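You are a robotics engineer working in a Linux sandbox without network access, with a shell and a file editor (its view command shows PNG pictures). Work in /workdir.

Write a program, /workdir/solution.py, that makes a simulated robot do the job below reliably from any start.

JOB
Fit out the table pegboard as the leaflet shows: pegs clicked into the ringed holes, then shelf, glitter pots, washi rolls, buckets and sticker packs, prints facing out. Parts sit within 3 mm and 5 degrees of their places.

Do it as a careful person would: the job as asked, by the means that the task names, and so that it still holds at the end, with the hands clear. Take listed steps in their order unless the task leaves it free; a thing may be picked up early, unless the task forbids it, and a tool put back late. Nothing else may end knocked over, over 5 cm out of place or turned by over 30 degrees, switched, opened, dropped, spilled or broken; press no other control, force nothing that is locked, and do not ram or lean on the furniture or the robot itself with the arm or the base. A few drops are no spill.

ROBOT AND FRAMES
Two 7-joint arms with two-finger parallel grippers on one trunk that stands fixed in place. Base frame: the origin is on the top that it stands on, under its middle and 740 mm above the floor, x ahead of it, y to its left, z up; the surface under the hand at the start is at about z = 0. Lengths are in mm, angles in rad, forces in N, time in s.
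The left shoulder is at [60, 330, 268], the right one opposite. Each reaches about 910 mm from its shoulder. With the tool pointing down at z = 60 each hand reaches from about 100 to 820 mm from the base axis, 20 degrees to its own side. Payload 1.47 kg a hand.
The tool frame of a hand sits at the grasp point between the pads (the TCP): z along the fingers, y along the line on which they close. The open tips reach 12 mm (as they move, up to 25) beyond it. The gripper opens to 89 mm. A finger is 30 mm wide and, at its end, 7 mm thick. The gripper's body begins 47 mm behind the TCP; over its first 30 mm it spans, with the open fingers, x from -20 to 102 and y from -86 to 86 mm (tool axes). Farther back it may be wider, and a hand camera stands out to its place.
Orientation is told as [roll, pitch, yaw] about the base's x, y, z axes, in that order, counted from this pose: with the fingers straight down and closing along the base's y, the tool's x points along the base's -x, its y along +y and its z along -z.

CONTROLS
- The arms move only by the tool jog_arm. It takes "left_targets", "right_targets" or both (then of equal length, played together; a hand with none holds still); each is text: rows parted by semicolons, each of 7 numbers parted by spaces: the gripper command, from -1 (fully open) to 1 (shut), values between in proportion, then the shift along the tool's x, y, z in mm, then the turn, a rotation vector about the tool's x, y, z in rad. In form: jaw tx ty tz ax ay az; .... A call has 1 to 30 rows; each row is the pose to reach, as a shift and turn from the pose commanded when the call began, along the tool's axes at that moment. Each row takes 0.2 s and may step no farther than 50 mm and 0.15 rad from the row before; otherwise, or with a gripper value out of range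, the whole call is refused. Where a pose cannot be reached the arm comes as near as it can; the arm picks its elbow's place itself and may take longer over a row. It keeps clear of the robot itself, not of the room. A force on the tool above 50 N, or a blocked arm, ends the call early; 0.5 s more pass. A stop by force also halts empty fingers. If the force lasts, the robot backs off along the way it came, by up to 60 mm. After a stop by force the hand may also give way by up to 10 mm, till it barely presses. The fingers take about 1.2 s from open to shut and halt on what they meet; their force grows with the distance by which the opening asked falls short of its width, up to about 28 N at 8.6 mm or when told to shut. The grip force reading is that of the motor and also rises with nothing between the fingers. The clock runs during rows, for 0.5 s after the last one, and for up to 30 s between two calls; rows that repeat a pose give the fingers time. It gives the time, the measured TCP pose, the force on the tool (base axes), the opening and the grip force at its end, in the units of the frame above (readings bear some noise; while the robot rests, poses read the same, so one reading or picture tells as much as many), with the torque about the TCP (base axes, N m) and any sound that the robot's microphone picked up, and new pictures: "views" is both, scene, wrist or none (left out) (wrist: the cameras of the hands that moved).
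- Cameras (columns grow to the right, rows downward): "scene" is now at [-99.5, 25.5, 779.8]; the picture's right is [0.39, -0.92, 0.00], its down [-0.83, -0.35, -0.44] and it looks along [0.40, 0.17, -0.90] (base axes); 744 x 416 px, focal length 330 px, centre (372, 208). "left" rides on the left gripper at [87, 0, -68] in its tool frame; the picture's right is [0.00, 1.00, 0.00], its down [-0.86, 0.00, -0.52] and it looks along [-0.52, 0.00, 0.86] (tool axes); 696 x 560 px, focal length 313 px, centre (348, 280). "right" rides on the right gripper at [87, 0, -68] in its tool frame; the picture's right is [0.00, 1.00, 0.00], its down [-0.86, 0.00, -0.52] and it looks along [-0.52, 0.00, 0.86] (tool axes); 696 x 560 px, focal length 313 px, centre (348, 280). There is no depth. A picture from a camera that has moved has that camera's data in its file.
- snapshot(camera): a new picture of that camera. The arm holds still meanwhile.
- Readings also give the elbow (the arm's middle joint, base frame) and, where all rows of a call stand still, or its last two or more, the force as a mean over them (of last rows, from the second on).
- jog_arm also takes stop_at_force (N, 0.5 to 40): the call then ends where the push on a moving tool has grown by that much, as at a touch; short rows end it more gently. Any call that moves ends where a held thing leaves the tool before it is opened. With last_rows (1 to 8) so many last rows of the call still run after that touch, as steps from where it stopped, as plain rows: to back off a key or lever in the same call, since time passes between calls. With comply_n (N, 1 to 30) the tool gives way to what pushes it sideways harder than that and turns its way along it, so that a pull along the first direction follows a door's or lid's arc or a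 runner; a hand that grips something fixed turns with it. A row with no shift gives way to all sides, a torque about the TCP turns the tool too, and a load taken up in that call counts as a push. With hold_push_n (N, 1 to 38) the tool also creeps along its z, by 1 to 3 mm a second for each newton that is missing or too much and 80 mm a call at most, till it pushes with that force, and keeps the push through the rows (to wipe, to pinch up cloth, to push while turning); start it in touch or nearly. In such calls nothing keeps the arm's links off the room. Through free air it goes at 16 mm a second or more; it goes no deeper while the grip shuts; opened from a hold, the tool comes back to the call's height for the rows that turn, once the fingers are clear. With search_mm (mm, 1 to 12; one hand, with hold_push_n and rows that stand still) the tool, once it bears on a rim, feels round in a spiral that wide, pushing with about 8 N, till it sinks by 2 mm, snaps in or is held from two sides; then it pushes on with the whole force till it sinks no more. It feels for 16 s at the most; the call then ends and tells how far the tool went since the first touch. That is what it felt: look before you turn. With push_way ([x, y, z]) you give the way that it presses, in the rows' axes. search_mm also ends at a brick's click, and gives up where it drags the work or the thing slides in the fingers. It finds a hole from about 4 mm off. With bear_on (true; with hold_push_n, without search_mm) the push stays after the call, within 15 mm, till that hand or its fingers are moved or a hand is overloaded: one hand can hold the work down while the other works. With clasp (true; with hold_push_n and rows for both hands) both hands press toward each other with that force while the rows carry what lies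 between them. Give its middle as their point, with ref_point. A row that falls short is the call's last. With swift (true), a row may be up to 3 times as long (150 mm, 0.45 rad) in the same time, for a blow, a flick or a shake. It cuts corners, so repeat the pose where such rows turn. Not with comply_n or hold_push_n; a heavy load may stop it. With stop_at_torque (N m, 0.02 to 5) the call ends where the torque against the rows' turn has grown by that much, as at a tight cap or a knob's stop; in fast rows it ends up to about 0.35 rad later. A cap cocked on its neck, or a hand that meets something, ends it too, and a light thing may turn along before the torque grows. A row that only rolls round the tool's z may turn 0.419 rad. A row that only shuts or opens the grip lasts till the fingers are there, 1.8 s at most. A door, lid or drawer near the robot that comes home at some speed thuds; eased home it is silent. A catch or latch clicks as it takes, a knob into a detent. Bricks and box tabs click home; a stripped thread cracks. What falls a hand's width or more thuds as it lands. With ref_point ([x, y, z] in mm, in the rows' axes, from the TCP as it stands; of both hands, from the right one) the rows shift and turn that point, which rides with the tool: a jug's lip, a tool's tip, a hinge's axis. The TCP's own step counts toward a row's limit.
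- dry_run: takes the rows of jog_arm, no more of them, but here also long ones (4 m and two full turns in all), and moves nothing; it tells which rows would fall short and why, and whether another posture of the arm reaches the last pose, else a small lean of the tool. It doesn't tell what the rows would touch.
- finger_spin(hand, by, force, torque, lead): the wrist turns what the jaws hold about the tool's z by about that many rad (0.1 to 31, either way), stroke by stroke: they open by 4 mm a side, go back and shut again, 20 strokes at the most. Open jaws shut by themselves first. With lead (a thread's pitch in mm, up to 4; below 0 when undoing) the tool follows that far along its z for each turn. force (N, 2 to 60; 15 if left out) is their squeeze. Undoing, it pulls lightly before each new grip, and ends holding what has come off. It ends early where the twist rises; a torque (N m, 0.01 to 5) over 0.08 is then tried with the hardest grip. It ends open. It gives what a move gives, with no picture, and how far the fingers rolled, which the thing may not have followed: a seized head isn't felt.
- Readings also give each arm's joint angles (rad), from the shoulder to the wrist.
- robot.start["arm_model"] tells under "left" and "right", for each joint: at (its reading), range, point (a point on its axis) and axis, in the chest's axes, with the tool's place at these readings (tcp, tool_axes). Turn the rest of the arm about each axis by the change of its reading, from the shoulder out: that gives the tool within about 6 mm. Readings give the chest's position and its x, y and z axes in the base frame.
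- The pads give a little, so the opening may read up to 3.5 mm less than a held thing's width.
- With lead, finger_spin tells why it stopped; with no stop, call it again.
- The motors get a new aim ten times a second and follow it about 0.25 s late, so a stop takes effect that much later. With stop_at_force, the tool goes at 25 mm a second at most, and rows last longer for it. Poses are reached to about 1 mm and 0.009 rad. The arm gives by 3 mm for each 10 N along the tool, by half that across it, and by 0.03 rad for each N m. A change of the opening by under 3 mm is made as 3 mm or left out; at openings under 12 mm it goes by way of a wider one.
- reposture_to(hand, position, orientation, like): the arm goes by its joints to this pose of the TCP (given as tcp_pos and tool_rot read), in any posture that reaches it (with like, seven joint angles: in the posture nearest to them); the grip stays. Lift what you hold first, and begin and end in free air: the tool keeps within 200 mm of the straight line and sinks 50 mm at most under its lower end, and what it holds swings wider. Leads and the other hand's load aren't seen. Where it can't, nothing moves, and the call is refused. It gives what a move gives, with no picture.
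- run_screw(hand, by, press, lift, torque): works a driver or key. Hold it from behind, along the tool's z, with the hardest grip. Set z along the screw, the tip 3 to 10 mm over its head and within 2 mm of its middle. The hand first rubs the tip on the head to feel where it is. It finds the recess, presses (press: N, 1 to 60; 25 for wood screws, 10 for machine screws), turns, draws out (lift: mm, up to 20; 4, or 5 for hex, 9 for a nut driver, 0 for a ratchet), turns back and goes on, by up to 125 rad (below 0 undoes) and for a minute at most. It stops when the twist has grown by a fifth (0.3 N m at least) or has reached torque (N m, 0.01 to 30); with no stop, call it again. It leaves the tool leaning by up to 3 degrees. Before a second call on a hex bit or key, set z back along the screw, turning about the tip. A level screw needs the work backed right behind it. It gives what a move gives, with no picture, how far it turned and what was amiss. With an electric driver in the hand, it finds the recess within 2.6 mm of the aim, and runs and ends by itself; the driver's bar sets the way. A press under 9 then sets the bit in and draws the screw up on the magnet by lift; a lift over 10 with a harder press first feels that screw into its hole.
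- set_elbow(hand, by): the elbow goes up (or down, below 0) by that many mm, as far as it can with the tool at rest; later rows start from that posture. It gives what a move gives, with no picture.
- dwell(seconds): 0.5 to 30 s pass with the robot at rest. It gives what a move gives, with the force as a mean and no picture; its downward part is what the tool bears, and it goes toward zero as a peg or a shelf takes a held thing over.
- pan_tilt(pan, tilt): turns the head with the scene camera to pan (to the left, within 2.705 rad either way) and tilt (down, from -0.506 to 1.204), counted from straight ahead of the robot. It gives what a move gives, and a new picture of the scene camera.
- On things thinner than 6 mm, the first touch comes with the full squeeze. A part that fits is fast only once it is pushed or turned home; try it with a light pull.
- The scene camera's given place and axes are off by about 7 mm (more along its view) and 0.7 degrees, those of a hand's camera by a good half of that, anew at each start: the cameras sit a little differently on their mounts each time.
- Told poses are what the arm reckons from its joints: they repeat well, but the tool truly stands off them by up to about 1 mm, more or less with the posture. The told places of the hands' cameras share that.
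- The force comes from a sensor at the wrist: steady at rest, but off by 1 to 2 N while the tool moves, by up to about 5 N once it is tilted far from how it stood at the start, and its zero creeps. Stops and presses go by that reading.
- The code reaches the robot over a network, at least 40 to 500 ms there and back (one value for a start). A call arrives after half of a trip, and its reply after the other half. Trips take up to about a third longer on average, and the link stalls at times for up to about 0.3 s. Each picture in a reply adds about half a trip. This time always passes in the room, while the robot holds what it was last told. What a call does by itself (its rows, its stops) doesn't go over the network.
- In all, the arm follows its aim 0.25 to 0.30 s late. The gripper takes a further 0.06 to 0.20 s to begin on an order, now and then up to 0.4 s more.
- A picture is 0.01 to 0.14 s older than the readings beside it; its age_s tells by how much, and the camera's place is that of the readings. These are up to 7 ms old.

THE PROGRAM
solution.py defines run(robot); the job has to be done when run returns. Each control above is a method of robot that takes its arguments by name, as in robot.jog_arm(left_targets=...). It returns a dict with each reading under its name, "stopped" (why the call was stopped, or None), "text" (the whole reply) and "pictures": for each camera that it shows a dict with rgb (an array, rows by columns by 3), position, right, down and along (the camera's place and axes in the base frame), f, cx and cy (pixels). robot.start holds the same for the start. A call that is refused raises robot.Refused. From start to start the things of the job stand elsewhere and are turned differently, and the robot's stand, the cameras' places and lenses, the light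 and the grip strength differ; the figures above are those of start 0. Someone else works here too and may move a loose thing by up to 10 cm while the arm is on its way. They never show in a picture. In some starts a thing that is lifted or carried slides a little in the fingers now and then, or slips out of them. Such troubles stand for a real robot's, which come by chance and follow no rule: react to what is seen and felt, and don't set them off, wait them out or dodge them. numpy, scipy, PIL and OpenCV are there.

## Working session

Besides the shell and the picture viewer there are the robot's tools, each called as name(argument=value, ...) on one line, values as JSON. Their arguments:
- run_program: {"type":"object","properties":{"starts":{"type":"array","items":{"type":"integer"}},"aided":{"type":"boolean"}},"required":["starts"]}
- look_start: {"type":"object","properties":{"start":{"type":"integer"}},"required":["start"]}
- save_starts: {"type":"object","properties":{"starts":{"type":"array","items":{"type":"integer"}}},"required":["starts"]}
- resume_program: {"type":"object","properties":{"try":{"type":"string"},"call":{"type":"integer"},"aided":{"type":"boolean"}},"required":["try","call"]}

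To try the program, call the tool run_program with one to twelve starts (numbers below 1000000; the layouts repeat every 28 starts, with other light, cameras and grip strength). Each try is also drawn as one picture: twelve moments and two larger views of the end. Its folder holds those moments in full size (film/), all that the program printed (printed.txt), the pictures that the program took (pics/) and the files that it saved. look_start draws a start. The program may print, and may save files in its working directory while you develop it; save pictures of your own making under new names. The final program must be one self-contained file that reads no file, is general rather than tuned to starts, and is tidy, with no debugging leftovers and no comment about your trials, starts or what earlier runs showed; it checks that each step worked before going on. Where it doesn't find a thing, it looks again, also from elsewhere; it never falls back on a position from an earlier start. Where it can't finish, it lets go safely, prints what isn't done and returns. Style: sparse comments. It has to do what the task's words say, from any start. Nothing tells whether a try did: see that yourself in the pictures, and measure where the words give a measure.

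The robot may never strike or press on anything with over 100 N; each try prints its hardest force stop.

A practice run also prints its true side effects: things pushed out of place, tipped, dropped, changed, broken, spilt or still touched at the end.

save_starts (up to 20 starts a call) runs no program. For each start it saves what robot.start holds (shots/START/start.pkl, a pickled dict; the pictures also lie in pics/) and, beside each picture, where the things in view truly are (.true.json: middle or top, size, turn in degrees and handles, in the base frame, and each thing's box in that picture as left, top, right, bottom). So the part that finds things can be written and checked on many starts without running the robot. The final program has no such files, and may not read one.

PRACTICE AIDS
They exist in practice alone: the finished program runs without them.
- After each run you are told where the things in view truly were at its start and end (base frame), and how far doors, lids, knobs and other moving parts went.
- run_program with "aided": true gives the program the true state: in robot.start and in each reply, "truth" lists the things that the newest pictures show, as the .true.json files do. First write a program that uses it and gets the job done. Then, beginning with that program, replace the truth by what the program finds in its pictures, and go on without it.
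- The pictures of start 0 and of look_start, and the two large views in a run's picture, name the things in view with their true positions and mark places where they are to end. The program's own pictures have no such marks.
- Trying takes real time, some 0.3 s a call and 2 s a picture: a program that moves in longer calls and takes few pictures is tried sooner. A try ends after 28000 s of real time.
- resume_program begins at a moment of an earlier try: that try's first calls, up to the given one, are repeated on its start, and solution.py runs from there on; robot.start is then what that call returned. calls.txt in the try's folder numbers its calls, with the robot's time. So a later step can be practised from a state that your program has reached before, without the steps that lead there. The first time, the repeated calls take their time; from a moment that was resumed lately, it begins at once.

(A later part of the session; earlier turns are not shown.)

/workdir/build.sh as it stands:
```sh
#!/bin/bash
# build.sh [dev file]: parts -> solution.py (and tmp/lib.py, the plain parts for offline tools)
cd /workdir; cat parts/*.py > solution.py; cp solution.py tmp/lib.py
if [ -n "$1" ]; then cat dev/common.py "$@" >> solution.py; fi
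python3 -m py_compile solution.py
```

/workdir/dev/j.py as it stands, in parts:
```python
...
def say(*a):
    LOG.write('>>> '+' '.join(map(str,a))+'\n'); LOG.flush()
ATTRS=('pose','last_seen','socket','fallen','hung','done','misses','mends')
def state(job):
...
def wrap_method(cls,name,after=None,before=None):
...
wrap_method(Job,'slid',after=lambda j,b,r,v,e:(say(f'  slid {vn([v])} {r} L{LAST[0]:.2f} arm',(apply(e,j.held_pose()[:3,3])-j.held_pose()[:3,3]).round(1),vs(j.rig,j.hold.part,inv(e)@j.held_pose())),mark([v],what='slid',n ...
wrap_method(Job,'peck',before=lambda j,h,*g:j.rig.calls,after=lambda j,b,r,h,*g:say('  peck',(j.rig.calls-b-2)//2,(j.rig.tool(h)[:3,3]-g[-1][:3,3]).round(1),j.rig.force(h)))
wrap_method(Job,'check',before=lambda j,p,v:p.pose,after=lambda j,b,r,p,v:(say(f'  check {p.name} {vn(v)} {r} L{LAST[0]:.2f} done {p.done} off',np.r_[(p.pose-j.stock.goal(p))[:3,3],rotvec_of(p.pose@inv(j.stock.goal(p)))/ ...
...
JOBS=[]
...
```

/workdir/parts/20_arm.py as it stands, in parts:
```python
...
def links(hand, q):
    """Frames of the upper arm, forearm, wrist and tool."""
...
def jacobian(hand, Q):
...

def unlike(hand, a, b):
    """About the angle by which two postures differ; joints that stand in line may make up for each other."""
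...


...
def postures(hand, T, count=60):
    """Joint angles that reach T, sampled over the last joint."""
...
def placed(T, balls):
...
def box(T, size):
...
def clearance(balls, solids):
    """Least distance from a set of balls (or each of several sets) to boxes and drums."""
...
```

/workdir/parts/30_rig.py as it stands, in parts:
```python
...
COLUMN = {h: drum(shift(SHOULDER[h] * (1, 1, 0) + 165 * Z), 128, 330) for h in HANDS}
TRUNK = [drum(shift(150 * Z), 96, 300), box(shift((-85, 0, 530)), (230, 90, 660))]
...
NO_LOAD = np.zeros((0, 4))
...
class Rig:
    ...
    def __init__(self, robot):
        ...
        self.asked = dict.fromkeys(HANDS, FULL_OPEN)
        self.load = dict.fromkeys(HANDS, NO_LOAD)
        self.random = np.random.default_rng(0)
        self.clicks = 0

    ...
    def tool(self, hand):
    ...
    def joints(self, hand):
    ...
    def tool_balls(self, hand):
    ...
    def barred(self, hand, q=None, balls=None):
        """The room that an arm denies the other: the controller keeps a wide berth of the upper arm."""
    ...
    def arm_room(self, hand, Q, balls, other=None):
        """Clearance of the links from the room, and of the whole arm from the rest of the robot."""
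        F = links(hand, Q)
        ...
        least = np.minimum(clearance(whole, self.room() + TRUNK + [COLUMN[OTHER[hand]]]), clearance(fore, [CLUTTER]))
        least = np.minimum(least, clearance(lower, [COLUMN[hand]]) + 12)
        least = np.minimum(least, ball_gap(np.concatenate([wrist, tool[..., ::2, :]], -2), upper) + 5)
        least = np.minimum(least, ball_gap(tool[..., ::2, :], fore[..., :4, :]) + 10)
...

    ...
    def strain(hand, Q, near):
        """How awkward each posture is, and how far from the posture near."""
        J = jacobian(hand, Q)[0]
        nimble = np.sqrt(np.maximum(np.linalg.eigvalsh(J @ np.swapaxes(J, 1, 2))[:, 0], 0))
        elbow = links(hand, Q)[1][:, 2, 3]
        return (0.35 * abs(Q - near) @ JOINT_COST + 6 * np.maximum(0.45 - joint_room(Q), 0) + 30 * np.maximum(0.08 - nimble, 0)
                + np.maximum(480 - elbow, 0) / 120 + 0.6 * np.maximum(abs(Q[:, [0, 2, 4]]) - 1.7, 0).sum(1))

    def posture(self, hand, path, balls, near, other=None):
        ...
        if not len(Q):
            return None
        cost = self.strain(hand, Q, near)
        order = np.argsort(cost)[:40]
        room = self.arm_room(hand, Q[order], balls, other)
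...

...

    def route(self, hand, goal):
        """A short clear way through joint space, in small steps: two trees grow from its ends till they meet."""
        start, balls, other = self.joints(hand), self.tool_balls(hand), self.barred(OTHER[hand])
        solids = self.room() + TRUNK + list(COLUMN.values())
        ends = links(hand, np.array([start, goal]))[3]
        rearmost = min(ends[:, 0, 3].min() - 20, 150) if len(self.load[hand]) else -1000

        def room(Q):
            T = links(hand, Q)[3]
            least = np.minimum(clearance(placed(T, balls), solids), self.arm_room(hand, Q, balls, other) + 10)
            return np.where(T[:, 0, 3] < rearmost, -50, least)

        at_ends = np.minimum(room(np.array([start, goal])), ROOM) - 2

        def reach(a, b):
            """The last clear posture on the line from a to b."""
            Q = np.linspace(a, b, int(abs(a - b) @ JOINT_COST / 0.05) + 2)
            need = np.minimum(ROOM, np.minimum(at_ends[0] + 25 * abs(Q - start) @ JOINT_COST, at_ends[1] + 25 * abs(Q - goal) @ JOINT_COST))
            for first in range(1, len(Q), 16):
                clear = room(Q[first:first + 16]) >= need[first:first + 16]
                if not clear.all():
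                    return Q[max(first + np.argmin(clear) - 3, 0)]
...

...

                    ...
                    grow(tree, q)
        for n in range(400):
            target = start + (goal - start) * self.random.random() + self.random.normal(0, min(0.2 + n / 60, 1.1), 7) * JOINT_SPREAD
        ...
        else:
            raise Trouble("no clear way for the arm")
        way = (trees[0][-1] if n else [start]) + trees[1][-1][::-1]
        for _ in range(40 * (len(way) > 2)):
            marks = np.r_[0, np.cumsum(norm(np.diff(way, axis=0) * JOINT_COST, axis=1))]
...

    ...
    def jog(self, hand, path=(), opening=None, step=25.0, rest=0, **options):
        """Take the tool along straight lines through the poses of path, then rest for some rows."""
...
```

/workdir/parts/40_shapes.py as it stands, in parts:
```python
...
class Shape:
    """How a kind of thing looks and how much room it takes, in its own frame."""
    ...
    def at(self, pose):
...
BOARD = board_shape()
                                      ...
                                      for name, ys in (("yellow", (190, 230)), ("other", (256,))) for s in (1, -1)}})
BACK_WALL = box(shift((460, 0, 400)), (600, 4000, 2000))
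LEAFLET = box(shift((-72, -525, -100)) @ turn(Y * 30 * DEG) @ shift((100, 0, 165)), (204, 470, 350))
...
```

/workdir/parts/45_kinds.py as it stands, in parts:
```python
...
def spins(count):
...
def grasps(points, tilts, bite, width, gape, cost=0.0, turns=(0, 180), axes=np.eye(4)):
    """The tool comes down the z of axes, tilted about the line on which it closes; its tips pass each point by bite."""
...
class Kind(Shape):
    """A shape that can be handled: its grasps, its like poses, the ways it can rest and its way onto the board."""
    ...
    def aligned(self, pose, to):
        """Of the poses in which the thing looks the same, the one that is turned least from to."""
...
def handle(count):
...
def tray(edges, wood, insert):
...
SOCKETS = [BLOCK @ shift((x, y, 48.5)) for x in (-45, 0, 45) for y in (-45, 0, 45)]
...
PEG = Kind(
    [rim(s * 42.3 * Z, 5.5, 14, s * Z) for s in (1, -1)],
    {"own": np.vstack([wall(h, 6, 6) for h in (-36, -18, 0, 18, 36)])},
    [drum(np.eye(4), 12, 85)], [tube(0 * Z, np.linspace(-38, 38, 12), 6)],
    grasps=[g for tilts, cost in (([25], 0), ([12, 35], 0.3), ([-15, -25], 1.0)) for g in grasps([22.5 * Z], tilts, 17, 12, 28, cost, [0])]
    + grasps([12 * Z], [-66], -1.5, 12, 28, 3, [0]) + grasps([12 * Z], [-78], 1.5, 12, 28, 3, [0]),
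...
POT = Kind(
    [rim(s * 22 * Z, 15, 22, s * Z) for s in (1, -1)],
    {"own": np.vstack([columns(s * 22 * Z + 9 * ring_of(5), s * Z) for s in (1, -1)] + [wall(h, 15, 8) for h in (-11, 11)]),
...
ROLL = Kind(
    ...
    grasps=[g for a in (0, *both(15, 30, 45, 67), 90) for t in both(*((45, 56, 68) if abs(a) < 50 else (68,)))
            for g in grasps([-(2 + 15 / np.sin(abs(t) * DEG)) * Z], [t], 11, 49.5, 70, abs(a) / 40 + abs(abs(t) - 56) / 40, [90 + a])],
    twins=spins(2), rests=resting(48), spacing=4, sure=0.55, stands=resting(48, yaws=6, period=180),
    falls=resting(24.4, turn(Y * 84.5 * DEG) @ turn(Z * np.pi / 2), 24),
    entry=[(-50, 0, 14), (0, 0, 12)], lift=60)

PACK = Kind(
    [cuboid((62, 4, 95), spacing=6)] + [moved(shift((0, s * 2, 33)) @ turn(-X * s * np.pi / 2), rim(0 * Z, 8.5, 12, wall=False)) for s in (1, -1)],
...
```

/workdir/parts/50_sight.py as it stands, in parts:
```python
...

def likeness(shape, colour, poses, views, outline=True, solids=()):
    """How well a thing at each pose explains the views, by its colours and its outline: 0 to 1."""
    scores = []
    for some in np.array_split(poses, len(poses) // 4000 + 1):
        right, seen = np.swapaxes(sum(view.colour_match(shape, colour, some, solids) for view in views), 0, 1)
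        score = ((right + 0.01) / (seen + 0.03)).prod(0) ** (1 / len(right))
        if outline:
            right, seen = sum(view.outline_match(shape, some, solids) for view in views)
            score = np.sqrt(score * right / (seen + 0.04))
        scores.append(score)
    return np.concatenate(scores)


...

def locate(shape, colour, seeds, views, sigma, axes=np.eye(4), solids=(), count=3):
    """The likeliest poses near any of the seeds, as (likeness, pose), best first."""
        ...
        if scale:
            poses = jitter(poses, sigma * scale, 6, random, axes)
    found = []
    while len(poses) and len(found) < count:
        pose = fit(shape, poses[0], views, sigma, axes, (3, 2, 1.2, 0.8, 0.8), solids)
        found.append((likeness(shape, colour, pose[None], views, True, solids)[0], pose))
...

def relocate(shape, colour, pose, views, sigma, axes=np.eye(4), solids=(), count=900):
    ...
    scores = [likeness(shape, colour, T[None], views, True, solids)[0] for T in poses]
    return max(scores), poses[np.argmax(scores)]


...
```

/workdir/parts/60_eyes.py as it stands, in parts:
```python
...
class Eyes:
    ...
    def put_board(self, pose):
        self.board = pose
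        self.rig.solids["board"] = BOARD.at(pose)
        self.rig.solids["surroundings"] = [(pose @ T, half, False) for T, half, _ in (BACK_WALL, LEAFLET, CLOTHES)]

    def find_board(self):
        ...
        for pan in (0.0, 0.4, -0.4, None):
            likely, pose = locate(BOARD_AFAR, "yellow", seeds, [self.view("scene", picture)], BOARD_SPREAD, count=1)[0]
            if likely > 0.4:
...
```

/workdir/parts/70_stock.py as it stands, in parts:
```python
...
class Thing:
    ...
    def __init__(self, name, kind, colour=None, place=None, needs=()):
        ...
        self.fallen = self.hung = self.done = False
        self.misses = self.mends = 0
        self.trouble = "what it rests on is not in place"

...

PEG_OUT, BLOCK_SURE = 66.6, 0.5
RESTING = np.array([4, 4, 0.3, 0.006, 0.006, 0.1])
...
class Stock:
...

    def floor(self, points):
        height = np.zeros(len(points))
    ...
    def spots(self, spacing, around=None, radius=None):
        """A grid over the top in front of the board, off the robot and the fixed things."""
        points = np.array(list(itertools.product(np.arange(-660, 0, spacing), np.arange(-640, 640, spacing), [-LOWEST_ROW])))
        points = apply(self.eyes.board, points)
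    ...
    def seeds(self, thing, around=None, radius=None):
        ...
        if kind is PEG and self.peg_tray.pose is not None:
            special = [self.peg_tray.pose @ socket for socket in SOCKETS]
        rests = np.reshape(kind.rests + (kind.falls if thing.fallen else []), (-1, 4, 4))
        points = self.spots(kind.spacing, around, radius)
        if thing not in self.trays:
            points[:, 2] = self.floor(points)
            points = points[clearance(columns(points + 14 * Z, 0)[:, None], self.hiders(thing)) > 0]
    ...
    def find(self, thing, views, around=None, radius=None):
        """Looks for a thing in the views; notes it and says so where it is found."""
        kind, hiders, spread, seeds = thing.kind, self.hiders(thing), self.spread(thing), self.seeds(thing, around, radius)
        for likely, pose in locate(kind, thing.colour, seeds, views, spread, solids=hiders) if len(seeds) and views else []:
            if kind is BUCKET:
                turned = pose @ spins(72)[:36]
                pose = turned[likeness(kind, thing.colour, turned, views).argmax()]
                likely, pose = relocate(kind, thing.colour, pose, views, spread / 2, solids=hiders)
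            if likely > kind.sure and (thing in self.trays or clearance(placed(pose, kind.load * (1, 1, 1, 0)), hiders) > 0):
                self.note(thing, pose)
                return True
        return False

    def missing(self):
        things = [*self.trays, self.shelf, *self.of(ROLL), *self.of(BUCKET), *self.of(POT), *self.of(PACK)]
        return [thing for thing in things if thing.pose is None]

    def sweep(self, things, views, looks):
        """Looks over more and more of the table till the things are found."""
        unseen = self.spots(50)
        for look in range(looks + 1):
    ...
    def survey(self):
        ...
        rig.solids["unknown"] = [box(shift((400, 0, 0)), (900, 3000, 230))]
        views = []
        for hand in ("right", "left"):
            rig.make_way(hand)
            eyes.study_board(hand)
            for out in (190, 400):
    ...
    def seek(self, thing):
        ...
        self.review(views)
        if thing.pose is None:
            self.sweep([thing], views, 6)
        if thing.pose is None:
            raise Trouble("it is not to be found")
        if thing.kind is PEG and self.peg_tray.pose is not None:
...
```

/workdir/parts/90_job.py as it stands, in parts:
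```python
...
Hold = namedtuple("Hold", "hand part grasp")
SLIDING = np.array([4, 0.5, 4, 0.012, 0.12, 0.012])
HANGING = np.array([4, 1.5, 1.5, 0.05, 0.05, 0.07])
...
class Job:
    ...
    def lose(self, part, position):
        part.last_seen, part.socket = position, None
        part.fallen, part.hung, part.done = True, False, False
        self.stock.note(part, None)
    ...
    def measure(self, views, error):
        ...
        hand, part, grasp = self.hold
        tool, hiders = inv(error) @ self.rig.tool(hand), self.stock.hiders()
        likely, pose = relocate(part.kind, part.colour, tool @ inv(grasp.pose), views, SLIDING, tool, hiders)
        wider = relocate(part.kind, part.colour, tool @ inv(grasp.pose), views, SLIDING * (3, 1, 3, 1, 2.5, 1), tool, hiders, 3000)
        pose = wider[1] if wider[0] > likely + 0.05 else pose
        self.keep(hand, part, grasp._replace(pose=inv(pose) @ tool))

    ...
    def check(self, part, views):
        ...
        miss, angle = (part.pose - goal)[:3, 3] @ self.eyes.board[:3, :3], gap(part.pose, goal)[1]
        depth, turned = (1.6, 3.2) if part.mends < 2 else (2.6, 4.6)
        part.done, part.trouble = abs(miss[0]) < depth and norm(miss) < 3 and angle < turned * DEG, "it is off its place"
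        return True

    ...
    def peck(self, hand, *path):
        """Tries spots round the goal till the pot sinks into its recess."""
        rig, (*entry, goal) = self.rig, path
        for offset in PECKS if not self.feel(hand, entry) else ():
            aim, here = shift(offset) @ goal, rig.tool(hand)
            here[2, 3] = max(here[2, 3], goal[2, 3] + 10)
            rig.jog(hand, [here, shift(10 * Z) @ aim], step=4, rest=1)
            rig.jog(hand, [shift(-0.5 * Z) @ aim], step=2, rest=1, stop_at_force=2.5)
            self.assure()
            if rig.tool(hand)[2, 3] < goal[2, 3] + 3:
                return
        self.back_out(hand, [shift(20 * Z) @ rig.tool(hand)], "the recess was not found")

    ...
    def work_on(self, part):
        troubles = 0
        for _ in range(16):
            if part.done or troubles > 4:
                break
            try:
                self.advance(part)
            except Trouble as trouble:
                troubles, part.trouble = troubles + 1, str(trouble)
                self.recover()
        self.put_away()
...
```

```bash
cd /workdir && cp -r parts tmp/parts_024 && python3 - <<'E'
import re
def sub(f,a,b,n=1):
    s=open(f).read(); assert s.count(a)==n,(f,a,s.count(a)); open(f,'w').write(s.replace(a,b))
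# A
sub('parts/20_arm.py','''def unlike(hand, a, b):''','''def nimbleness(hand, Q):
    """Zero for a posture in which there is a way that the tool can't move."""
    J = jacobian(hand, Q)[0]
    return np.sqrt(np.maximum(np.linalg.eigvalsh(J @ np.swapaxes(J, 1, 2))[:, 0], 0))


def unlike(hand, a, b):''')
sub('parts/30_rig.py','''        J = jacobian(hand, Q)[0]
        nimble = np.sqrt(np.maximum(np.linalg.eigvalsh(J @ np.swapaxes(J, 1, 2))[:, 0], 0))
        elbow = links(hand, Q)[1][:, 2, 3]
''','''        nimble, elbow = nimbleness(hand, Q), links(hand, Q)[1][:, 2, 3]
''')
sub('parts/30_rig.py','''        """Clearance of the links from the room, and of the whole arm from the rest of the robot."""''','''        """Clearance of the links from the room, and of the whole arm from the rest of the robot and from singular postures."""''')
sub('parts/30_rig.py','''        least = np.minimum(least, clearance(lower, [COLUMN[hand]]) + 12)
''','''        least = np.minimum(least, np.minimum(clearance(lower, [COLUMN[hand]]) + 12, (nimbleness(hand, Q) - 0.03) * 600))
''')
# D
sub('parts/30_rig.py','''        self.load = dict.fromkeys(HANDS, NO_LOAD)
''','''        self.load = dict.fromkeys(HANDS, NO_LOAD)
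        self.over_table = None
''')
sub('parts/30_rig.py','''    def route(self, hand, goal):
        """A short clear way through joint space, in small steps: two trees grow from its ends till they meet."""
        start, balls, other = self.joints(hand), self.tool_balls(hand), self.barred(OTHER[hand])
        solids = self.room() + TRUNK + list(COLUMN.values())
        ends = links(hand, np.array([start, goal]))[3]
        rearmost = min(ends[:, 0, 3].min() - 20, 150) if len(self.load[hand]) else -1000

        def room(Q):
            T = links(hand, Q)[3]
            least = np.minimum(clearance(placed(T, balls), solids), self.arm_room(hand, Q, balls, other) + 10)
            return np.where(T[:, 0, 3] < rearmost, -50, least)
''','''    def route(self, hand, goal):
        """A way to the posture goal; a load is carried low and over the table, if it can be."""
        for leeway in (0, 90, 1000) if len(self.load[hand]) else (1000,):
            way = self.connect(hand, goal, leeway)
            if way is not None:
                return way
        raise Trouble("no clear way for the arm")

    def connect(self, hand, goal, leeway):
        """A short clear way through joint space, in small steps: two trees grow from its ends till they meet."""
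        start, balls, other = self.joints(hand), self.tool_balls(hand), self.barred(OTHER[hand])
        solids = self.room() + TRUNK + list(COLUMN.values())
        ends = links(hand, np.array([start, goal]))[3]
        corners = np.vstack([ends[:, :3, 3] - 25, ends[:, :3, 3] + (25, 25, 70), self.over_table])

        def room(Q):
            T = links(hand, Q)[3]
            least = np.minimum(clearance(placed(T, balls), solids), self.arm_room(hand, Q, balls, other) + 10)
            inside = (T[:, :3, 3] > corners.min(0) - leeway) & (T[:, :3, 3] < corners.max(0) + leeway)
            return np.where(inside.all(1), least, -50)
''')
sub('parts/30_rig.py','''        for n in range(400):''','''        for n in range(400 if leeway > 100 else 200):''')
sub('parts/30_rig.py','''        else:
            raise Trouble("no clear way for the arm")
        way = (trees''','''        else:
            return None
        way = (trees''')
sub('parts/60_eyes.py','''        self.rig.solids["board"] = BOARD.at(pose)
''','''        self.rig.over_table = apply(pose, OVER_TABLE)
        self.rig.solids["board"] = BOARD.at(pose)
''')
sub('parts/40_shapes.py','''BACK_WALL = box(''','''OVER_TABLE = [(-400, -400, -100), (-60, 400, 130)]
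BACK_WALL = box(''')
sub('parts/70_stock.py','np.arange(-660, 0, spacing), np.arange(-640, 640, spacing)','np.arange(-630, 0, spacing), np.arange(-640, 570, spacing)')
# B, C
sub('parts/45_kinds.py','''PACK = Kind(''','''HANDLE = Shape([np.zeros((0, 12))], {}, tubes=[handle(41)])

PACK = Kind(''')
sub('parts/45_kinds.py','''    entry=[(-50, 0, 14), (0, 0, 12)], lift=60)

HANDLE''','''    entry=[(-50, 0, 14), (0, 0, 12)], lift=60)
HANDLE''')
sub('parts/45_kinds.py','grasps([-(2 + 15 / np.sin','grasps([-(6 + 15 / np.sin')
sub('parts/50_sight.py','''def likeness(shape, colour, poses, views, outline=True, solids=()):
    """How well a thing at each pose explains the views, by its colours and its outline: 0 to 1."""
    scores = []
    for some in np.array_split(poses, len(poses) // 4000 + 1):
        right, seen = np.swapaxes(sum(view.colour_match(shape, colour, some, solids) for view in views), 0, 1)
        score = ((right + 0.01) / (seen + 0.03)).prod(0) ** (1 / len(right))
        if outline:
            right, seen = sum(view.outline_match(shape, some, solids) for view in views)
            score = np.sqrt(score * right / (seen + 0.04))
        scores.append(score)
    return np.concatenate(scores)
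''','''def colour_scores(shape, colour, poses, views, solids=()):
    right, seen = np.swapaxes(sum(view.colour_match(shape, colour, poses, solids) for view in views), 0, 1)
    return (right + 0.01) / (seen + 0.03)


def outline_score(shape, poses, views, solids=()):
    right, seen = sum(view.outline_match(shape, poses, solids) for view in views)
    return right / (seen + 0.04)


def likeness(shape, colour, poses, views, outline=True, solids=()):
    """How well a thing at each pose explains the views, by its colours and its outline: 0 to 1."""
    scores = []
    for some in np.array_split(poses, len(poses) // 4000 + 1):
        score = colour_scores(shape, colour, some, views, solids).prod(0) ** (1 / len(shape.patches))
        scores.append(np.sqrt(score * outline_score(shape, some, views, solids)) if outline else score)
    return np.concatenate(scores)


def swivelled(shape, pose, views, solids, span=30):
    """The pose, for a bucket with its turn read from the handle."""
    if shape is not BUCKET:
        return pose
    poses = pose @ np.array([turn(Z * a * DEG) for a in range(-span, span + 1)])
    pose = poses[outline_score(HANDLE, poses, views, solids).argmax()]
    return fit(BUCKET, pose, views, (1, 1, 1, 0.01, 0.01, 0.04), pose, (1.2, 0.8, 0.8), solids)
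''')
sub('parts/50_sight.py','''    return max(scores), poses[np.argmax(scores)]
''','''    return max(scores), swivelled(shape, poses[np.argmax(scores)], views, solids)


def retrace(kind, colour, pose, views, spreads, axes, solids):
    """The pose of a thing that may have moved by any of the spreads; the farther, the better the views must bear it out."""
    random, poses = np.random.default_rng(0), []
    for sigma in spreads:
        seeds = jitter(pose[None], sigma, 1200, random, axes)
        for start in (pose, *seeds[np.argsort(-likeness(kind, colour, seeds, views))[:3]]):
            poses.append(kind.aligned(fit(kind, pose, views, sigma, axes, (2, 1.2, 0.8, 0.8), solids, start), pose))

    def merit(T):
        colours = 0.3 + 0.7 * colour_scores(kind, colour, T[None], views, solids).mean()
        distance, angle = gap(T, pose)
        return np.sqrt(colours * outline_score(kind, T[None], views, solids)[0]) - 0.015 * np.log1p((distance ** 2 + (angle / DEG) ** 2) / 2.25)

    return swivelled(kind, max(poses, key=merit), views, solids, 12)
''')
sub('parts/90_job.py','''        tool, hiders = inv(error) @ self.rig.tool(hand), self.stock.hiders()
        likely, pose = relocate(part.kind, part.colour, tool @ inv(grasp.pose), views, SLIDING, tool, hiders)
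        wider = relocate(part.kind, part.colour, tool @ inv(grasp.pose), views, SLIDING * (3, 1, 3, 1, 2.5, 1), tool, hiders, 3000)
        pose = wider[1] if wider[0] > likely + 0.05 else pose
''','''        tool, swing = inv(error) @ self.rig.tool(hand), 1 if part.misses or part.kind in (PEG, SHELF, PACK) else 0.25
        spreads = STEADY, SLIDING * (1, 1, 1, 1, swing, 1), SLIDING * (3, 1, 3, 1, 2 * swing, 1)
        pose = retrace(part.kind, part.colour, tool @ inv(grasp.pose), views, spreads, tool, self.stock.hiders())
''')
sub('parts/90_job.py','''SLIDING = np.array''','''STEADY = np.array([1.5, 0.8, 1.5, 0.01, 0.02, 0.01])
SLIDING = np.array''')
sub('parts/90_job.py','''        depth, turned = (1.6, 3.2) if part.mends < 2 else (2.6, 4.6)
        part.done, part.trouble = abs(miss[0]) < depth and norm(miss) < 3 and angle < turned * DEG, "it is off its place"
''','''        limits, turned = ((4, 4, 3), 6) if part.kind is POT else ((1.6, 3, 3), 3.2) if part.mends < 2 else ((2.6, 3, 3), 4.6)
        part.done, part.trouble = (abs(miss) < limits).all() and angle < turned * DEG, "it is off its place"
''')
sub('parts/90_job.py','''        rig, (*entry, goal) = self.rig, path
        for offset in PECKS if not self.feel(hand, entry) else ():
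            aim, here = shift(offset) @ goal, rig.tool(hand)
            here[2, 3] = max(here[2, 3], goal[2, 3] + 10)
            rig.jog(hand, [here, shift(10 * Z) @ aim], step=4, rest=1)
            rig.jog(hand, [shift(-0.5 * Z) @ aim], step=2, rest=1, stop_at_force=2.5)
            self.assure()
            if rig.tool(hand)[2, 3] < goal[2, 3] + 3:
                return
        self.back_out''','''        rig, (*entry, goal), heights = self.rig, path, []

        def lower(offset):
            aim, raised = shift(offset) @ goal, shift(10 * Z) @ rig.tool(hand)
            rig.jog(hand, [raised, shift((raised - aim)[2, 3] * Z) @ aim], step=4, rest=1)
            rig.jog(hand, [shift(-4 * Z) @ aim], step=2, rest=1, stop_at_force=2.5)
            self.assure()
            return (rig.tool(hand) - goal)[2, 3]

        for offset in PECKS if not self.feel(hand, entry) else ():
            heights.append(lower(offset))
            if heights[0] < 2.5 or heights[-1] < max(heights) - 7:
                return
            if heights[-1] > min(heights) + 7 and lower(PECKS[np.argmin(heights)]) < max(heights) - 7:
                return
        self.back_out''')
# E, F
sub('parts/70_stock.py','''        self.misses = self.mends = 0
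''','''        self.misses = self.mends = self.searches = 0
        self.doubted = []
''')
sub('parts/70_stock.py','''            special = [self.peg_tray.pose @ socket for socket in SOCKETS]
        rests = np.reshape(kind.rests + (kind.falls if thing.fallen else []), (-1, 4, 4))
''','''            special = [self.peg_tray.pose @ socket for socket in SOCKETS]
        rests = np.reshape(kind.rests + (kind.falls if thing.fallen else []), (-1, 4, 4))
        if kind is POT and self.shelf.hung:
            special = [self.shelf.pose @ shift((x, y, 9)) @ rest for x in range(-90, 91, 6) for y in range(-24, 25, 6) for rest in rests]
''')
sub('parts/70_stock.py','''        kind, hiders, spread, seeds = thing.kind, self.hiders(thing), self.spread(thing), self.seeds(thing, around, radius)
        for likely, pose in locate(kind, thing.colour, seeds, views, spread, solids=hiders) if len(seeds) and views else []:
            if kind is BUCKET:
                turned = pose @ spins(72)[:36]
                pose = turned[likeness(kind, thing.colour, turned, views).argmax()]
                likely, pose = relocate(kind, thing.colour, pose, views, spread / 2, solids=hiders)
            if likely > kind.sure and (thing in self.trays or clearance(placed(pose, kind.load * (1, 1, 1, 0)), hiders) > 0):
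                self.note(thing, pose)
                return True
        return False
''','''        kind, hiders, spread, seeds = thing.kind, self.hiders(thing), self.spread(thing), self.seeds(thing, around, radius)
        for likely, pose in locate(kind, thing.colour, seeds, views, spread, hiders, 3 + 3 * thing.fallen) if len(seeds) and views else []:
            if kind is BUCKET:
                likely, pose = relocate(kind, thing.colour, swivelled(kind, pose, views, hiders, 90), views, spread / 2, solids=hiders)
            likely -= 0.1 * sum(norm(pose[:3, 3] - position) < 15 for position in thing.doubted)
            seen = sum(view.outline_match(kind, pose[None], hiders)[1, 0] for view in views)
            if likely > kind.sure and seen > IN_SIGHT and self.has_room(thing, pose):
                self.note(thing, pose)
                return True
        return False

    def has_room(self, thing, pose):
        if thing in self.trays:
            return True
        holders = [tray.name for tray in self.trays if abs(pose[2, 2]) > 0.9]
        solids = self.rig.room(("floors", "surroundings", "unknown", thing.name, *holders))
        return clearance(placed(pose, thing.kind.load * (1, 1, 1, 0)), solids) > 0
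''')
sub('parts/70_stock.py','PEG_OUT, BLOCK_SURE = 66.6, 0.5','PEG_OUT, BLOCK_SURE, IN_SIGHT = 66.6, 0.5, 0.45')
sub('parts/50_sight.py','def locate(shape, colour, seeds, views, sigma, axes=np.eye(4), solids=(), count=3):','def locate(shape, colour, seeds, views, sigma, solids=(), count=1):')
sub('parts/50_sight.py','poses = jitter(poses, sigma * scale, 6, random, axes)','poses = jitter(poses, sigma * scale, 6, random)')
sub('parts/50_sight.py','pose = fit(shape, poses[0], views, sigma, axes, (3, 2, 1.2, 0.8, 0.8), solids)','pose = fit(shape, poses[0], views, sigma, reaches=(3, 2, 1.2, 0.8, 0.8), solids=solids)')
sub('parts/60_eyes.py',', count=1)',')',2)
sub('parts/70_stock.py','''        views = []
        if thing.last_seen is not None:
            spots = self.spots(20)
''','''        if thing.searches > 1:
            raise Trouble("it is not to be found")
        views = []
        if thing.last_seen is not None:
            if thing.kind is POT and self.shelf.hung and norm(thing.last_seen - self.shelf.pose[:3, 3]) < 130:
                views += filter(None, (self.eyes.look_from(self.shelf.pose[:3, 3], (50, 35), 260, (a - 15, a + 15)) for a in (150, 210)))
            spots = self.spots(20)
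''')
sub('parts/70_stock.py','''        if thing.pose is None:
            raise Trouble("it is not to be found")
        if thing.kind is PEG''','''        if thing.pose is None:
            thing.searches += 1
            raise Trouble("it is not to be found")
        if thing.kind is PEG''')
E
sed -n '/def pick/,/def place/p' parts/90_job.py
```

```text
    def pick(self, part, plan):
        rig, stock, hand, grasp = self.rig, self.stock, plan.hand, plan.grasp
        self.approach(plan.move, grasp.gape)
        views = list(filter(None, [self.eyes.view(hand), part.socket is None and self.eyes.look_beside(hand)]))
        if not stock.confirm(part, views):
            stock.seek(part)
            raise Trouble("it was not where it had been")
        stock.review(views)
        before, at, lifted = path = self.planner.pick_paths(part, grasp)[plan.move.index]
        self.clear_for(hand, part, grasp, path)
        self.seize(hand, grasp, before, at)
        self.keep(hand, part, grasp)
        if rig.jog(hand, [blend(at, lifted, 0.3)], step=4) or rig.jog(hand, [lifted], step=15):
            raise Trouble(rig.now["stopped"])

    def place(self, move):
```

```bash
cd /workdir && python3 - <<'E'
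def sub(f,a,b,n=1):
    s=open(f).read(); assert s.count(a)==n,(f,a,s.count(a)); open(f,'w').write(s.replace(a,b))
sub('parts/70_stock.py','likely -= 0.1 * sum(norm(pose[:3, 3] - position) < 15 for position in thing.doubted)','likely -= 0.04 * sum(norm(pose[:3, 3] - position) < 15 for position in thing.doubted) ** 2')
sub('parts/70_stock.py','''    def floor(self, points):''','''    def doubt(self, thing):
        """What was taken for a fallen thing may be something else; each try at it counts against it."""
        if thing.fallen:
            thing.doubted.append(thing.pose[:3, 3])
            self.note(thing, None)

    def floor(self, points):''')
sub('parts/90_job.py','''        if not stock.confirm(part, views):
            stock.seek(part)
''','''        if not stock.confirm(part, views):
            stock.doubt(part)
            stock.seek(part)
''')
sub('parts/90_job.py','''        self.clear_for(hand, part, grasp, path)
        self.seize(hand, grasp, before, at)
        self.keep(hand, part, grasp)
        if rig.jog''','''        self.clear_for(hand, part, grasp, path)
        stock.doubt(part)
        self.seize(hand, grasp, before, at)
        self.keep(hand, part, grasp)
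        if rig.jog''')
sub('parts/90_job.py','''        part.last_seen, part.socket = position, None
''','''        part.last_seen, part.socket, part.doubted = position, None, []
''')
sub('parts/90_job.py','''        troubles = 0
        for _ in range(16):
            if part.done or troubles > 4:
                break
            try:
                self.advance(part)
            except Trouble as trouble:
                troubles, part.trouble = troubles + 1, str(trouble)
''','''        enough = min(part.troubles + 5, 12)
        for _ in range(16):
            if part.done or part.troubles >= enough:
                break
            try:
                self.advance(part)
            except Trouble as trouble:
                part.troubles, part.trouble = part.troubles + 1, str(trouble)
''')
sub('parts/70_stock.py','self.misses = self.mends = self.searches = 0','self.misses = self.mends = self.searches = self.troubles = 0')
sub('dev/j.py',"'misses','mends')","'misses','mends','searches','troubles','doubted')")
sub('dev/j.py',"after=lambda j,b,r,h,*g:say('  peck',(j.rig.calls-b-2)//2,","after=lambda j,b,r,h,*g:say('  peck',(j.rig.calls-b-2)//2,")
E
cat >> dev/j.py <<'E'
wrap_method(Rig,'connect',before=lambda r,*a:_time.process_time(),after=lambda r,b,w,h,g,l:(w is None or _time.process_time()-b>6) and say(f'  connect {h} leeway {l} ok {w is not None} cpu {_time.process_time()-b:.0f}'))
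CAP=3600
def _cap(j,p):
    if j.rig.now['time']>CAP: raise RuntimeError('time cap')
wrap_method(Job,'advance',before=_cap)
E
./build.sh dev/j.py && cat tmp/sv.py | head -40; export OMP_NUM_THREADS=1; (timeout 560 python3 tmp/pl.py bucket $(seq 0 13) > tmp/o1.txt 2>&1 & timeout 560 python3 tmp/pl.py bucket $(seq 14 27) > tmp/o2.txt 2>&1; wait); cat tmp/o1.txt tmp/o2.txt
```

```text
from dbg import *
from lay import layout
def mk(D):
    class R: start=dict(D['shots'][-1]['now'])
    rig=Rig(R); eyes=Eyes.__new__(Eyes); eyes.rig=rig; eyes.mount=D['mount']; eyes.white=D['white']; eyes.told=D['told']; eyes.put_board(D['board']); return rig,eyes
def world(n):
    st=pickle.load(open(f'shots/{n}/start.pkl','rb'))
    class R: start=st
    rig=Rig(R); eyes=Eyes(rig); B=pickle.load(open('tmp/boards.pkl','rb'))[n]
    eyes.put_board(shift((576 if B[0,3]>551 else 526,B[1,3],100))); S=Stock(rig,eyes); L=layout(n)
    for h in HANDS: rig.now={**rig.now,h+'_joint angles':list(PARK[h])}
    pegs=[t for t in L if 'peg' in t['name']]; B=shift((*pegs[4]['centre'][:2],6))@turn(Z*(pegs[4]['yaw']-90)*DEG)
    pk=[t for t in L if 'pack' in t['name']]; c=np.mean([t['centre'] for t in pk],0); K=shift((c[0],c[1],6))@turn(Z*(pk[0]['yaw']+90)*DEG)
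    S.note(S.peg_tray,B@shift((-60,-45,-6))); S.note(S.rack_tray,K@shift((-100,0,-6)))
    for t in L:
        k,c,T=kind_of(t)
        if k is not PEG: S.note([p for p in S.of(k) if p.colour==c][0],T)
    return rig,eyes,S
0 x576 yc130: tealbuc l4.7g9(0s) redbuck r6.7g15(0s)
1 x576 yc130: tealbuc l9.1g19(0s) redbuck l5.2g27(0s)
2 x576 yc-70: tealbuc l8.8g19(0s) redbuck r5.0g12(0s)
3 x576 yc130: tealbuc r3.3g15(0s) redbuck r5.2g24(0s)
4 x576 yc-170: tealbuc Hr6.7g47(1s) redbuck l5.5g27(0s)
5 x576 yc130: tealbuc r3.6g9(0s) redbuck l5.8g3(0s)
6 x576 yc-70: tealbuc r11.2g25(0s) redbuck r8.1g0(0s)
7 x526 yc-120: tealbuc r10.3g21(0s) redbuck l5.6g27(0s)
8 x576 yc230: tealbuc l6.8g39(0s) redbuck l3.5g9(0s)
9 x576 yc330: tealbuc r3.4g3(0s) redbuck l3.8g3(0s)
10 x576 yc230: tealbuc r4.2g21(0s) redbuck l3.1g3(0s)
11 x576 yc230: tealbuc r4.2g21(0s) redbuck r5.1g15(0s)
12 x576 yc130: tealbuc r5.7g21(0s) redbuck l3.9g6(0s)
13 x576 yc230: tealbuc l7.7g39(0s) redbuck l3.3g21(0s)
14 x576 yc80: tealbuc l7.2g39(0s) redbuck l6.2g5(0s)
15 x576 yc230: tealbuc r5.5g15(0s) redbuck r3.5g3(0s)
16 x576 yc130: tealbuc r11.7g7(0s) redbuck l4.4g15(0s)
17 x576 yc330: tealbuc l12.4g37(0s) redbuck r3.0g9(0s)
18 x526 yc-120: tealbuc r9.3g21(0s) redbuck r7.9g6(1s)
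19 x526 yc380: tealbuc r9.8g7(0s) redbuck l7.8g33(0s)
20 x576 yc-170: tealbuc r8.8g21(0s) redbuck l5.8g27(0s)
21 x576 yc30: tealbuc l6.5g1(0s) redbuck r6.8g33(0s)
22 x526 yc380: tealbuc l7.6g39(0s) redbuck r6.1g3(0s)
23 x576 yc330: tealbuc r3.9g21(0s) redbuck r6.3g21(0s)
24 x526 yc380: tealbuc r9.7g7(0s) redbuck l7.1g33(0s)
25 x526 yc130: tealbuc l9.6g25(0s) redbuck Hr3.4g39(1s)
26 x576 yc30: tealbuc Hr6.8g33(1s) redbuck l3.2g15(0s)
27 x576 yc-70: tealbuc r4.6g3(0s) redbuck Hl4.1g37(1s)
```

```bash
cd /workdir && cat > dev/drop.py <<'E'
_R=[None]; DROPS=set()
def _plan(j,b,r,robot):
    _R[0]=R=np.random.default_rng(int(abs(robot.start['pictures']['scene']['f']*1e4+robot.start['pictures']['scene']['position'][0]*1e3))%2**31)
    for kind,p in ((PEG,1),(SHELF,.5),(POT,.8),(ROLL,.8),(BUCKET,.8),(PACK,.8)):
        parts=j.stock.of(kind)
        if R.random()<p: DROPS.add(parts[R.integers(len(parts))].name)
    say('DROPS',DROPS)
wrap_method(Job,'__init__',after=_plan)
_jog=Rig.jog
def _dropjog(self,hand,path=(),opening=None,step=25.0,rest=0,**o):
    j=JOBS[0]
    if j.hold and j.hold.hand==hand and j.hold.part.name in DROPS and step==STRIDE+5:
        DROPS.discard(j.hold.part.name); k=int(_R[0].random()*len(path))+1; asked=self.asked[hand]
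        _jog(self,hand,path[:k],step=step); _jog(self,hand,opening=j.hold.grasp.gape+25,rest=5); _jog(self,hand,opening=asked,rest=5)
        raise Trouble('dev drop')
    return _jog(self,hand,path,opening,step,rest,**o)
Rig.jog=_dropjog
CAP=4200
E
export OMP_NUM_THREADS=1; ./build.sh dev/j.py; (time timeout 500 python3 tmp/mock.py 3 'peg 1,peg 5,peg 9,shelf,gold,black roll,teal bucket,star') 2>&1 | tail; grep '>>>' tmp/mock/log.txt | cut -c1-150 | tail -90
```

```text
Not done: pink pot (what it rests on is not in place).
Not done: blue pot (what it rests on is not in place).
Not done: pink roll (what it rests on is not in place).
Not done: teal roll (what it rests on is not in place).
Not done: red bucket (what it rests on is not in place).
Not done: dot pack (what it rests on is not in place).

real	1m3.698s
user	1m2.236s
sys	0m1.088s
>>> pick peg 1 t0 #0 right cost 3.9 g2
>>>   confirm v0r False L0.21 moved [0. 0. 0.] no truth
>>>  place t18 #10 cost 2.3
>>>   slid v1r True L0.19 arm [0. 0. 0.] no truth
>>>   measure v2r,3l L0.28 slide [-12.1  -0.1   2.1   0.1  22.   -0.1] arm [0. 0. 0.] w 0.0 no truth
>>>   seat 1 [-20.9  -0.    0. ] [0 0 0]
>>> pick peg 5 t48 #27 left cost 2.4 g0
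>>>   confirm v4l False L0.17 moved [0. 0. 0.] no truth
>>>  place t75 #38 cost 1.7
>>>   slid v5l True L0.17 arm [0. 0. 0.] no truth
>>>   measure v6l,7r L0.30 slide [-5.6  0.  18.5  0.1 29.  -0. ] arm [0. 0. 0.] w 0.0 no truth
>>>   seat 1 [-21.    0.1  -0.1] [0 0 0]
>>> pick peg 9 t103 #54 left cost 2.4 g0
>>>   confirm v8l False L0.11 moved [0. 0. 0.] no truth
>>>  place t147 #71 cost 1.2
>>>   slid v9l True L0.17 arm [0. 0. 0.] no truth
>>>   measure v10l,11r L0.23 slide [ 3.4  0.1  9.  -0.1 15.6  0. ] arm [0. 0. 0.] w 0.0 no truth
>>>   seat 1 [-20.9  -0.   -0. ] [0 0 0]
>>> pick shelf t181 #89 left cost 4.8 g1
>>>   confirm v12l,13l False L0.23 moved [0. 0. 0.] no truth
>>>   !trouble the arm can't follow fail
>>> pick shelf t216 #104 left cost 3.5 g3
>>>   confirm v14l,15l False L0.25 moved [0. 0. 0.] no truth
>>>  hand_over t230 #117 cost 7.4
>>>   connect left leeway 0 ok False cpu 1
>>>   measure v16l,17r L0.23 slide [1.8 1.1 2.4 0.3 1.6 0.1] arm [0. 0. 0.] w 41.9991 no truth
>>>  place t266 #134 cost 3.1
>>>   measure v18r,19l L0.35 slide [-1.1  0.2 -8.5  0.  -8.5  0.4] arm [0. 0. 0.] w 2.9993000000000007 no truth
>>>   check shelf v20r,21l False L0.33 done False off [0. 0. 0. 0. 0. 0.] no truth
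>>> mend shelf t317 #160 right cost 1.3 g36
>>>   check shelf v22r,23l False L0.32 done False off [0. 0. 0. 0. 0. 0.] no truth
>>>   measure v24r,25l L0.20 slide [0.3 0.9 1.5 0.  0.  0.5] arm [0. 0. 0.] w 2.9993000000000007 no truth
>>>   check shelf v26r,27l False L0.22 done False off [0. 0. 0. 0. 0. 0.] no truth
>>> pick gold pot t355 #191 left cost 3.2 g2
>>>   confirm v28l,29l False L0.10 moved [0. 0. 0.] no truth
>>>  place t387 #208 cost 1.5
>>>   measure v30l,31r L0.14 slide [ -8.9   0.  -23.    0.    0.3  -0. ] arm [0. 0. 0.] w 18.000249999999998 no truth
>>>   peck 1 [-0.  -0.1 -4. ] [0 0 0]
>>>   check gold pot v32l,33r False L0.15 done False off [0. 0. 0. 0. 0. 0.] no truth
>>> mend gold pot t429 #231 left cost 1.3 g2
>>>   check gold pot v34l,35r False L0.14 done False off [0. 0. 0. 0. 0. 0.] no truth
>>>   measure v36l,37r L0.21 slide [-10.2   0.  -24.8   0.   -0.4  -0. ] arm [0. 0. 0.] w 18.000249999999998 no truth
>>>   peck 1 [-0. -0. -4.] [0 0 0]
>>>   check gold pot v38l,39r False L0.14 done False off [0. 0. 0. 0. 0. 0.] no truth
>>> pick black roll t481 #264 left cost 7.8 g3
>>>   confirm v40l,41l False L0.14 moved [0. 0. 0.] no truth
>>>  place t518 #283 cost 5.2
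>>>   measure v42l,43r L0.28 slide [ 36.6   0.  -11.6   0.1   1.1  -0. ] arm [0. 0. 0.] w 31.999950000000002 no truth
>>>   check black roll v44l,45r False L0.13 done False off [0. 0. 0. 0. 0. 0.] no truth
>>> mend black roll t555 #303 right cost 2.7 g4
>>>   connect left leeway 1000 ok False cpu 6
>>>   !trouble no clear way for the arm route
>>>   check black roll v46r,47l False L0.19 done False off [0. 0. 0. 0. 0. 0.] no truth
>>>   measure v48r,49l L0.21 slide [ 5.7 -0.   9.5  0.  -0.4  0. ] arm [0. 0. 0.] w 31.999950000000002 no truth
>>>   check black roll v50r,51l False L0.18 done False off [0. 0. 0. 0. 0. 0.] no truth
>>> pick teal bucket t639 #341 right cost 2.8 g15
>>>   confirm v52r,53r False L0.11 moved [0. 0. 0.] no truth
>>>  place t665 #356 cost 0.6
>>>   measure v54r,55l L0.13 slide [-3.1 -0.6 -1.8 -0.4 -0.2  0.1] arm [0. 0. 0.] w 37.50015 no truth
>>>   !trouble no place to look from look
>>>   check teal bucket v56r False L0.13 done False off [0. 0. 0. 0. 0. 0.] no truth
>>> mend teal bucket t685 #370 right cost 0.6 g3
>>>   !trouble no place to look from look
>>>   check teal bucket v57r False L0.08 done False off [0. 0. 0. 0. 0. 0.] no truth
>>>   measure v58r,59l L0.16 slide [ 0.5 -0.9 -0.9 -1.7  2.8  1.1] arm [0. 0. 0.] w 37.50015 no truth
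>>>   check teal bucket v60r,61l False L0.12 done False off [0. 0. 0. 0. 0. 0.] no truth
>>> pick star pack t721 #397 left cost 3.2 g9
>>>   confirm v62l,63l False L0.07 moved [0. 0. 0.] no truth
>>>  place t749 #412 cost 1.8
>>>   measure v64l,65r L0.12 slide [-15.7  -0.1  11.2   0.1  -8.1   0. ] arm [0. 0. 0.] w 0.0 no truth
>>>   check star pack v66l,67r False L0.07 done False off [0. 0. 0. 0. 0. 0.] no truth
>>> mend star pack t780 #430 left cost 2.0 g3
>>>   check star pack v68l,69r False L0.18 done False off [0. 0. 0. 0. 0. 0.] no truth
>>>   measure v70l,71r L0.16 slide [-4.2 -0.   1.3  0.   1.7 -0. ] arm [0. 0. 0.] w 0.0 no truth
>>>   check star pack v72l,73r False L0.17 done False off [0. 0. 0. 0. 0. 0.] no truth
>>> inspect t825 #462
>>>   check shelf v74l,75l False L0.25 done False off [ 0.2 -0.6 -0.   0.   0.   0. ] no truth
>>>   check gold pot v74l,75l False L0.15 done False off [0. 0. 0. 0. 0. 0.] no truth
>>>   check black roll v74l,75l False L0.21 done False off [0. 0. 0. 0. 0. 0.] no truth
>>>   check teal bucket v76l,77l False L0.09 done False off [0. 0. 0. 0. 0. 0.] no truth
>>>   check star pack v76l,77l False L0.03 done False off [0. 0. 0. 0. 0. 0.] no truth
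>>> END 875.5000000000009 cpu 63 board [576. 130. 100.] ['pink pot', 'blue pot', 'pink roll', 'teal roll', 'red bucket', 'dot pack']
```

```bash
cd /workdir && python3 - <<'E'
def sub(f,a,b,n=1):
    s=open(f).read(); assert s.count(a)==n,(f,a,s.count(a)); open(f,'w').write(s.replace(a,b))
sub('parts/50_sight.py','''    return swivelled(kind, max(poses, key=merit), views, solids, 12)
''','''    best = max(poses, key=merit)
    return swivelled(kind, best, views, solids, 12) if merit(best) > 0.38 else pose
''')
E
./build.sh dev/j.py dev/drop.py
```

```text
(no output)
```

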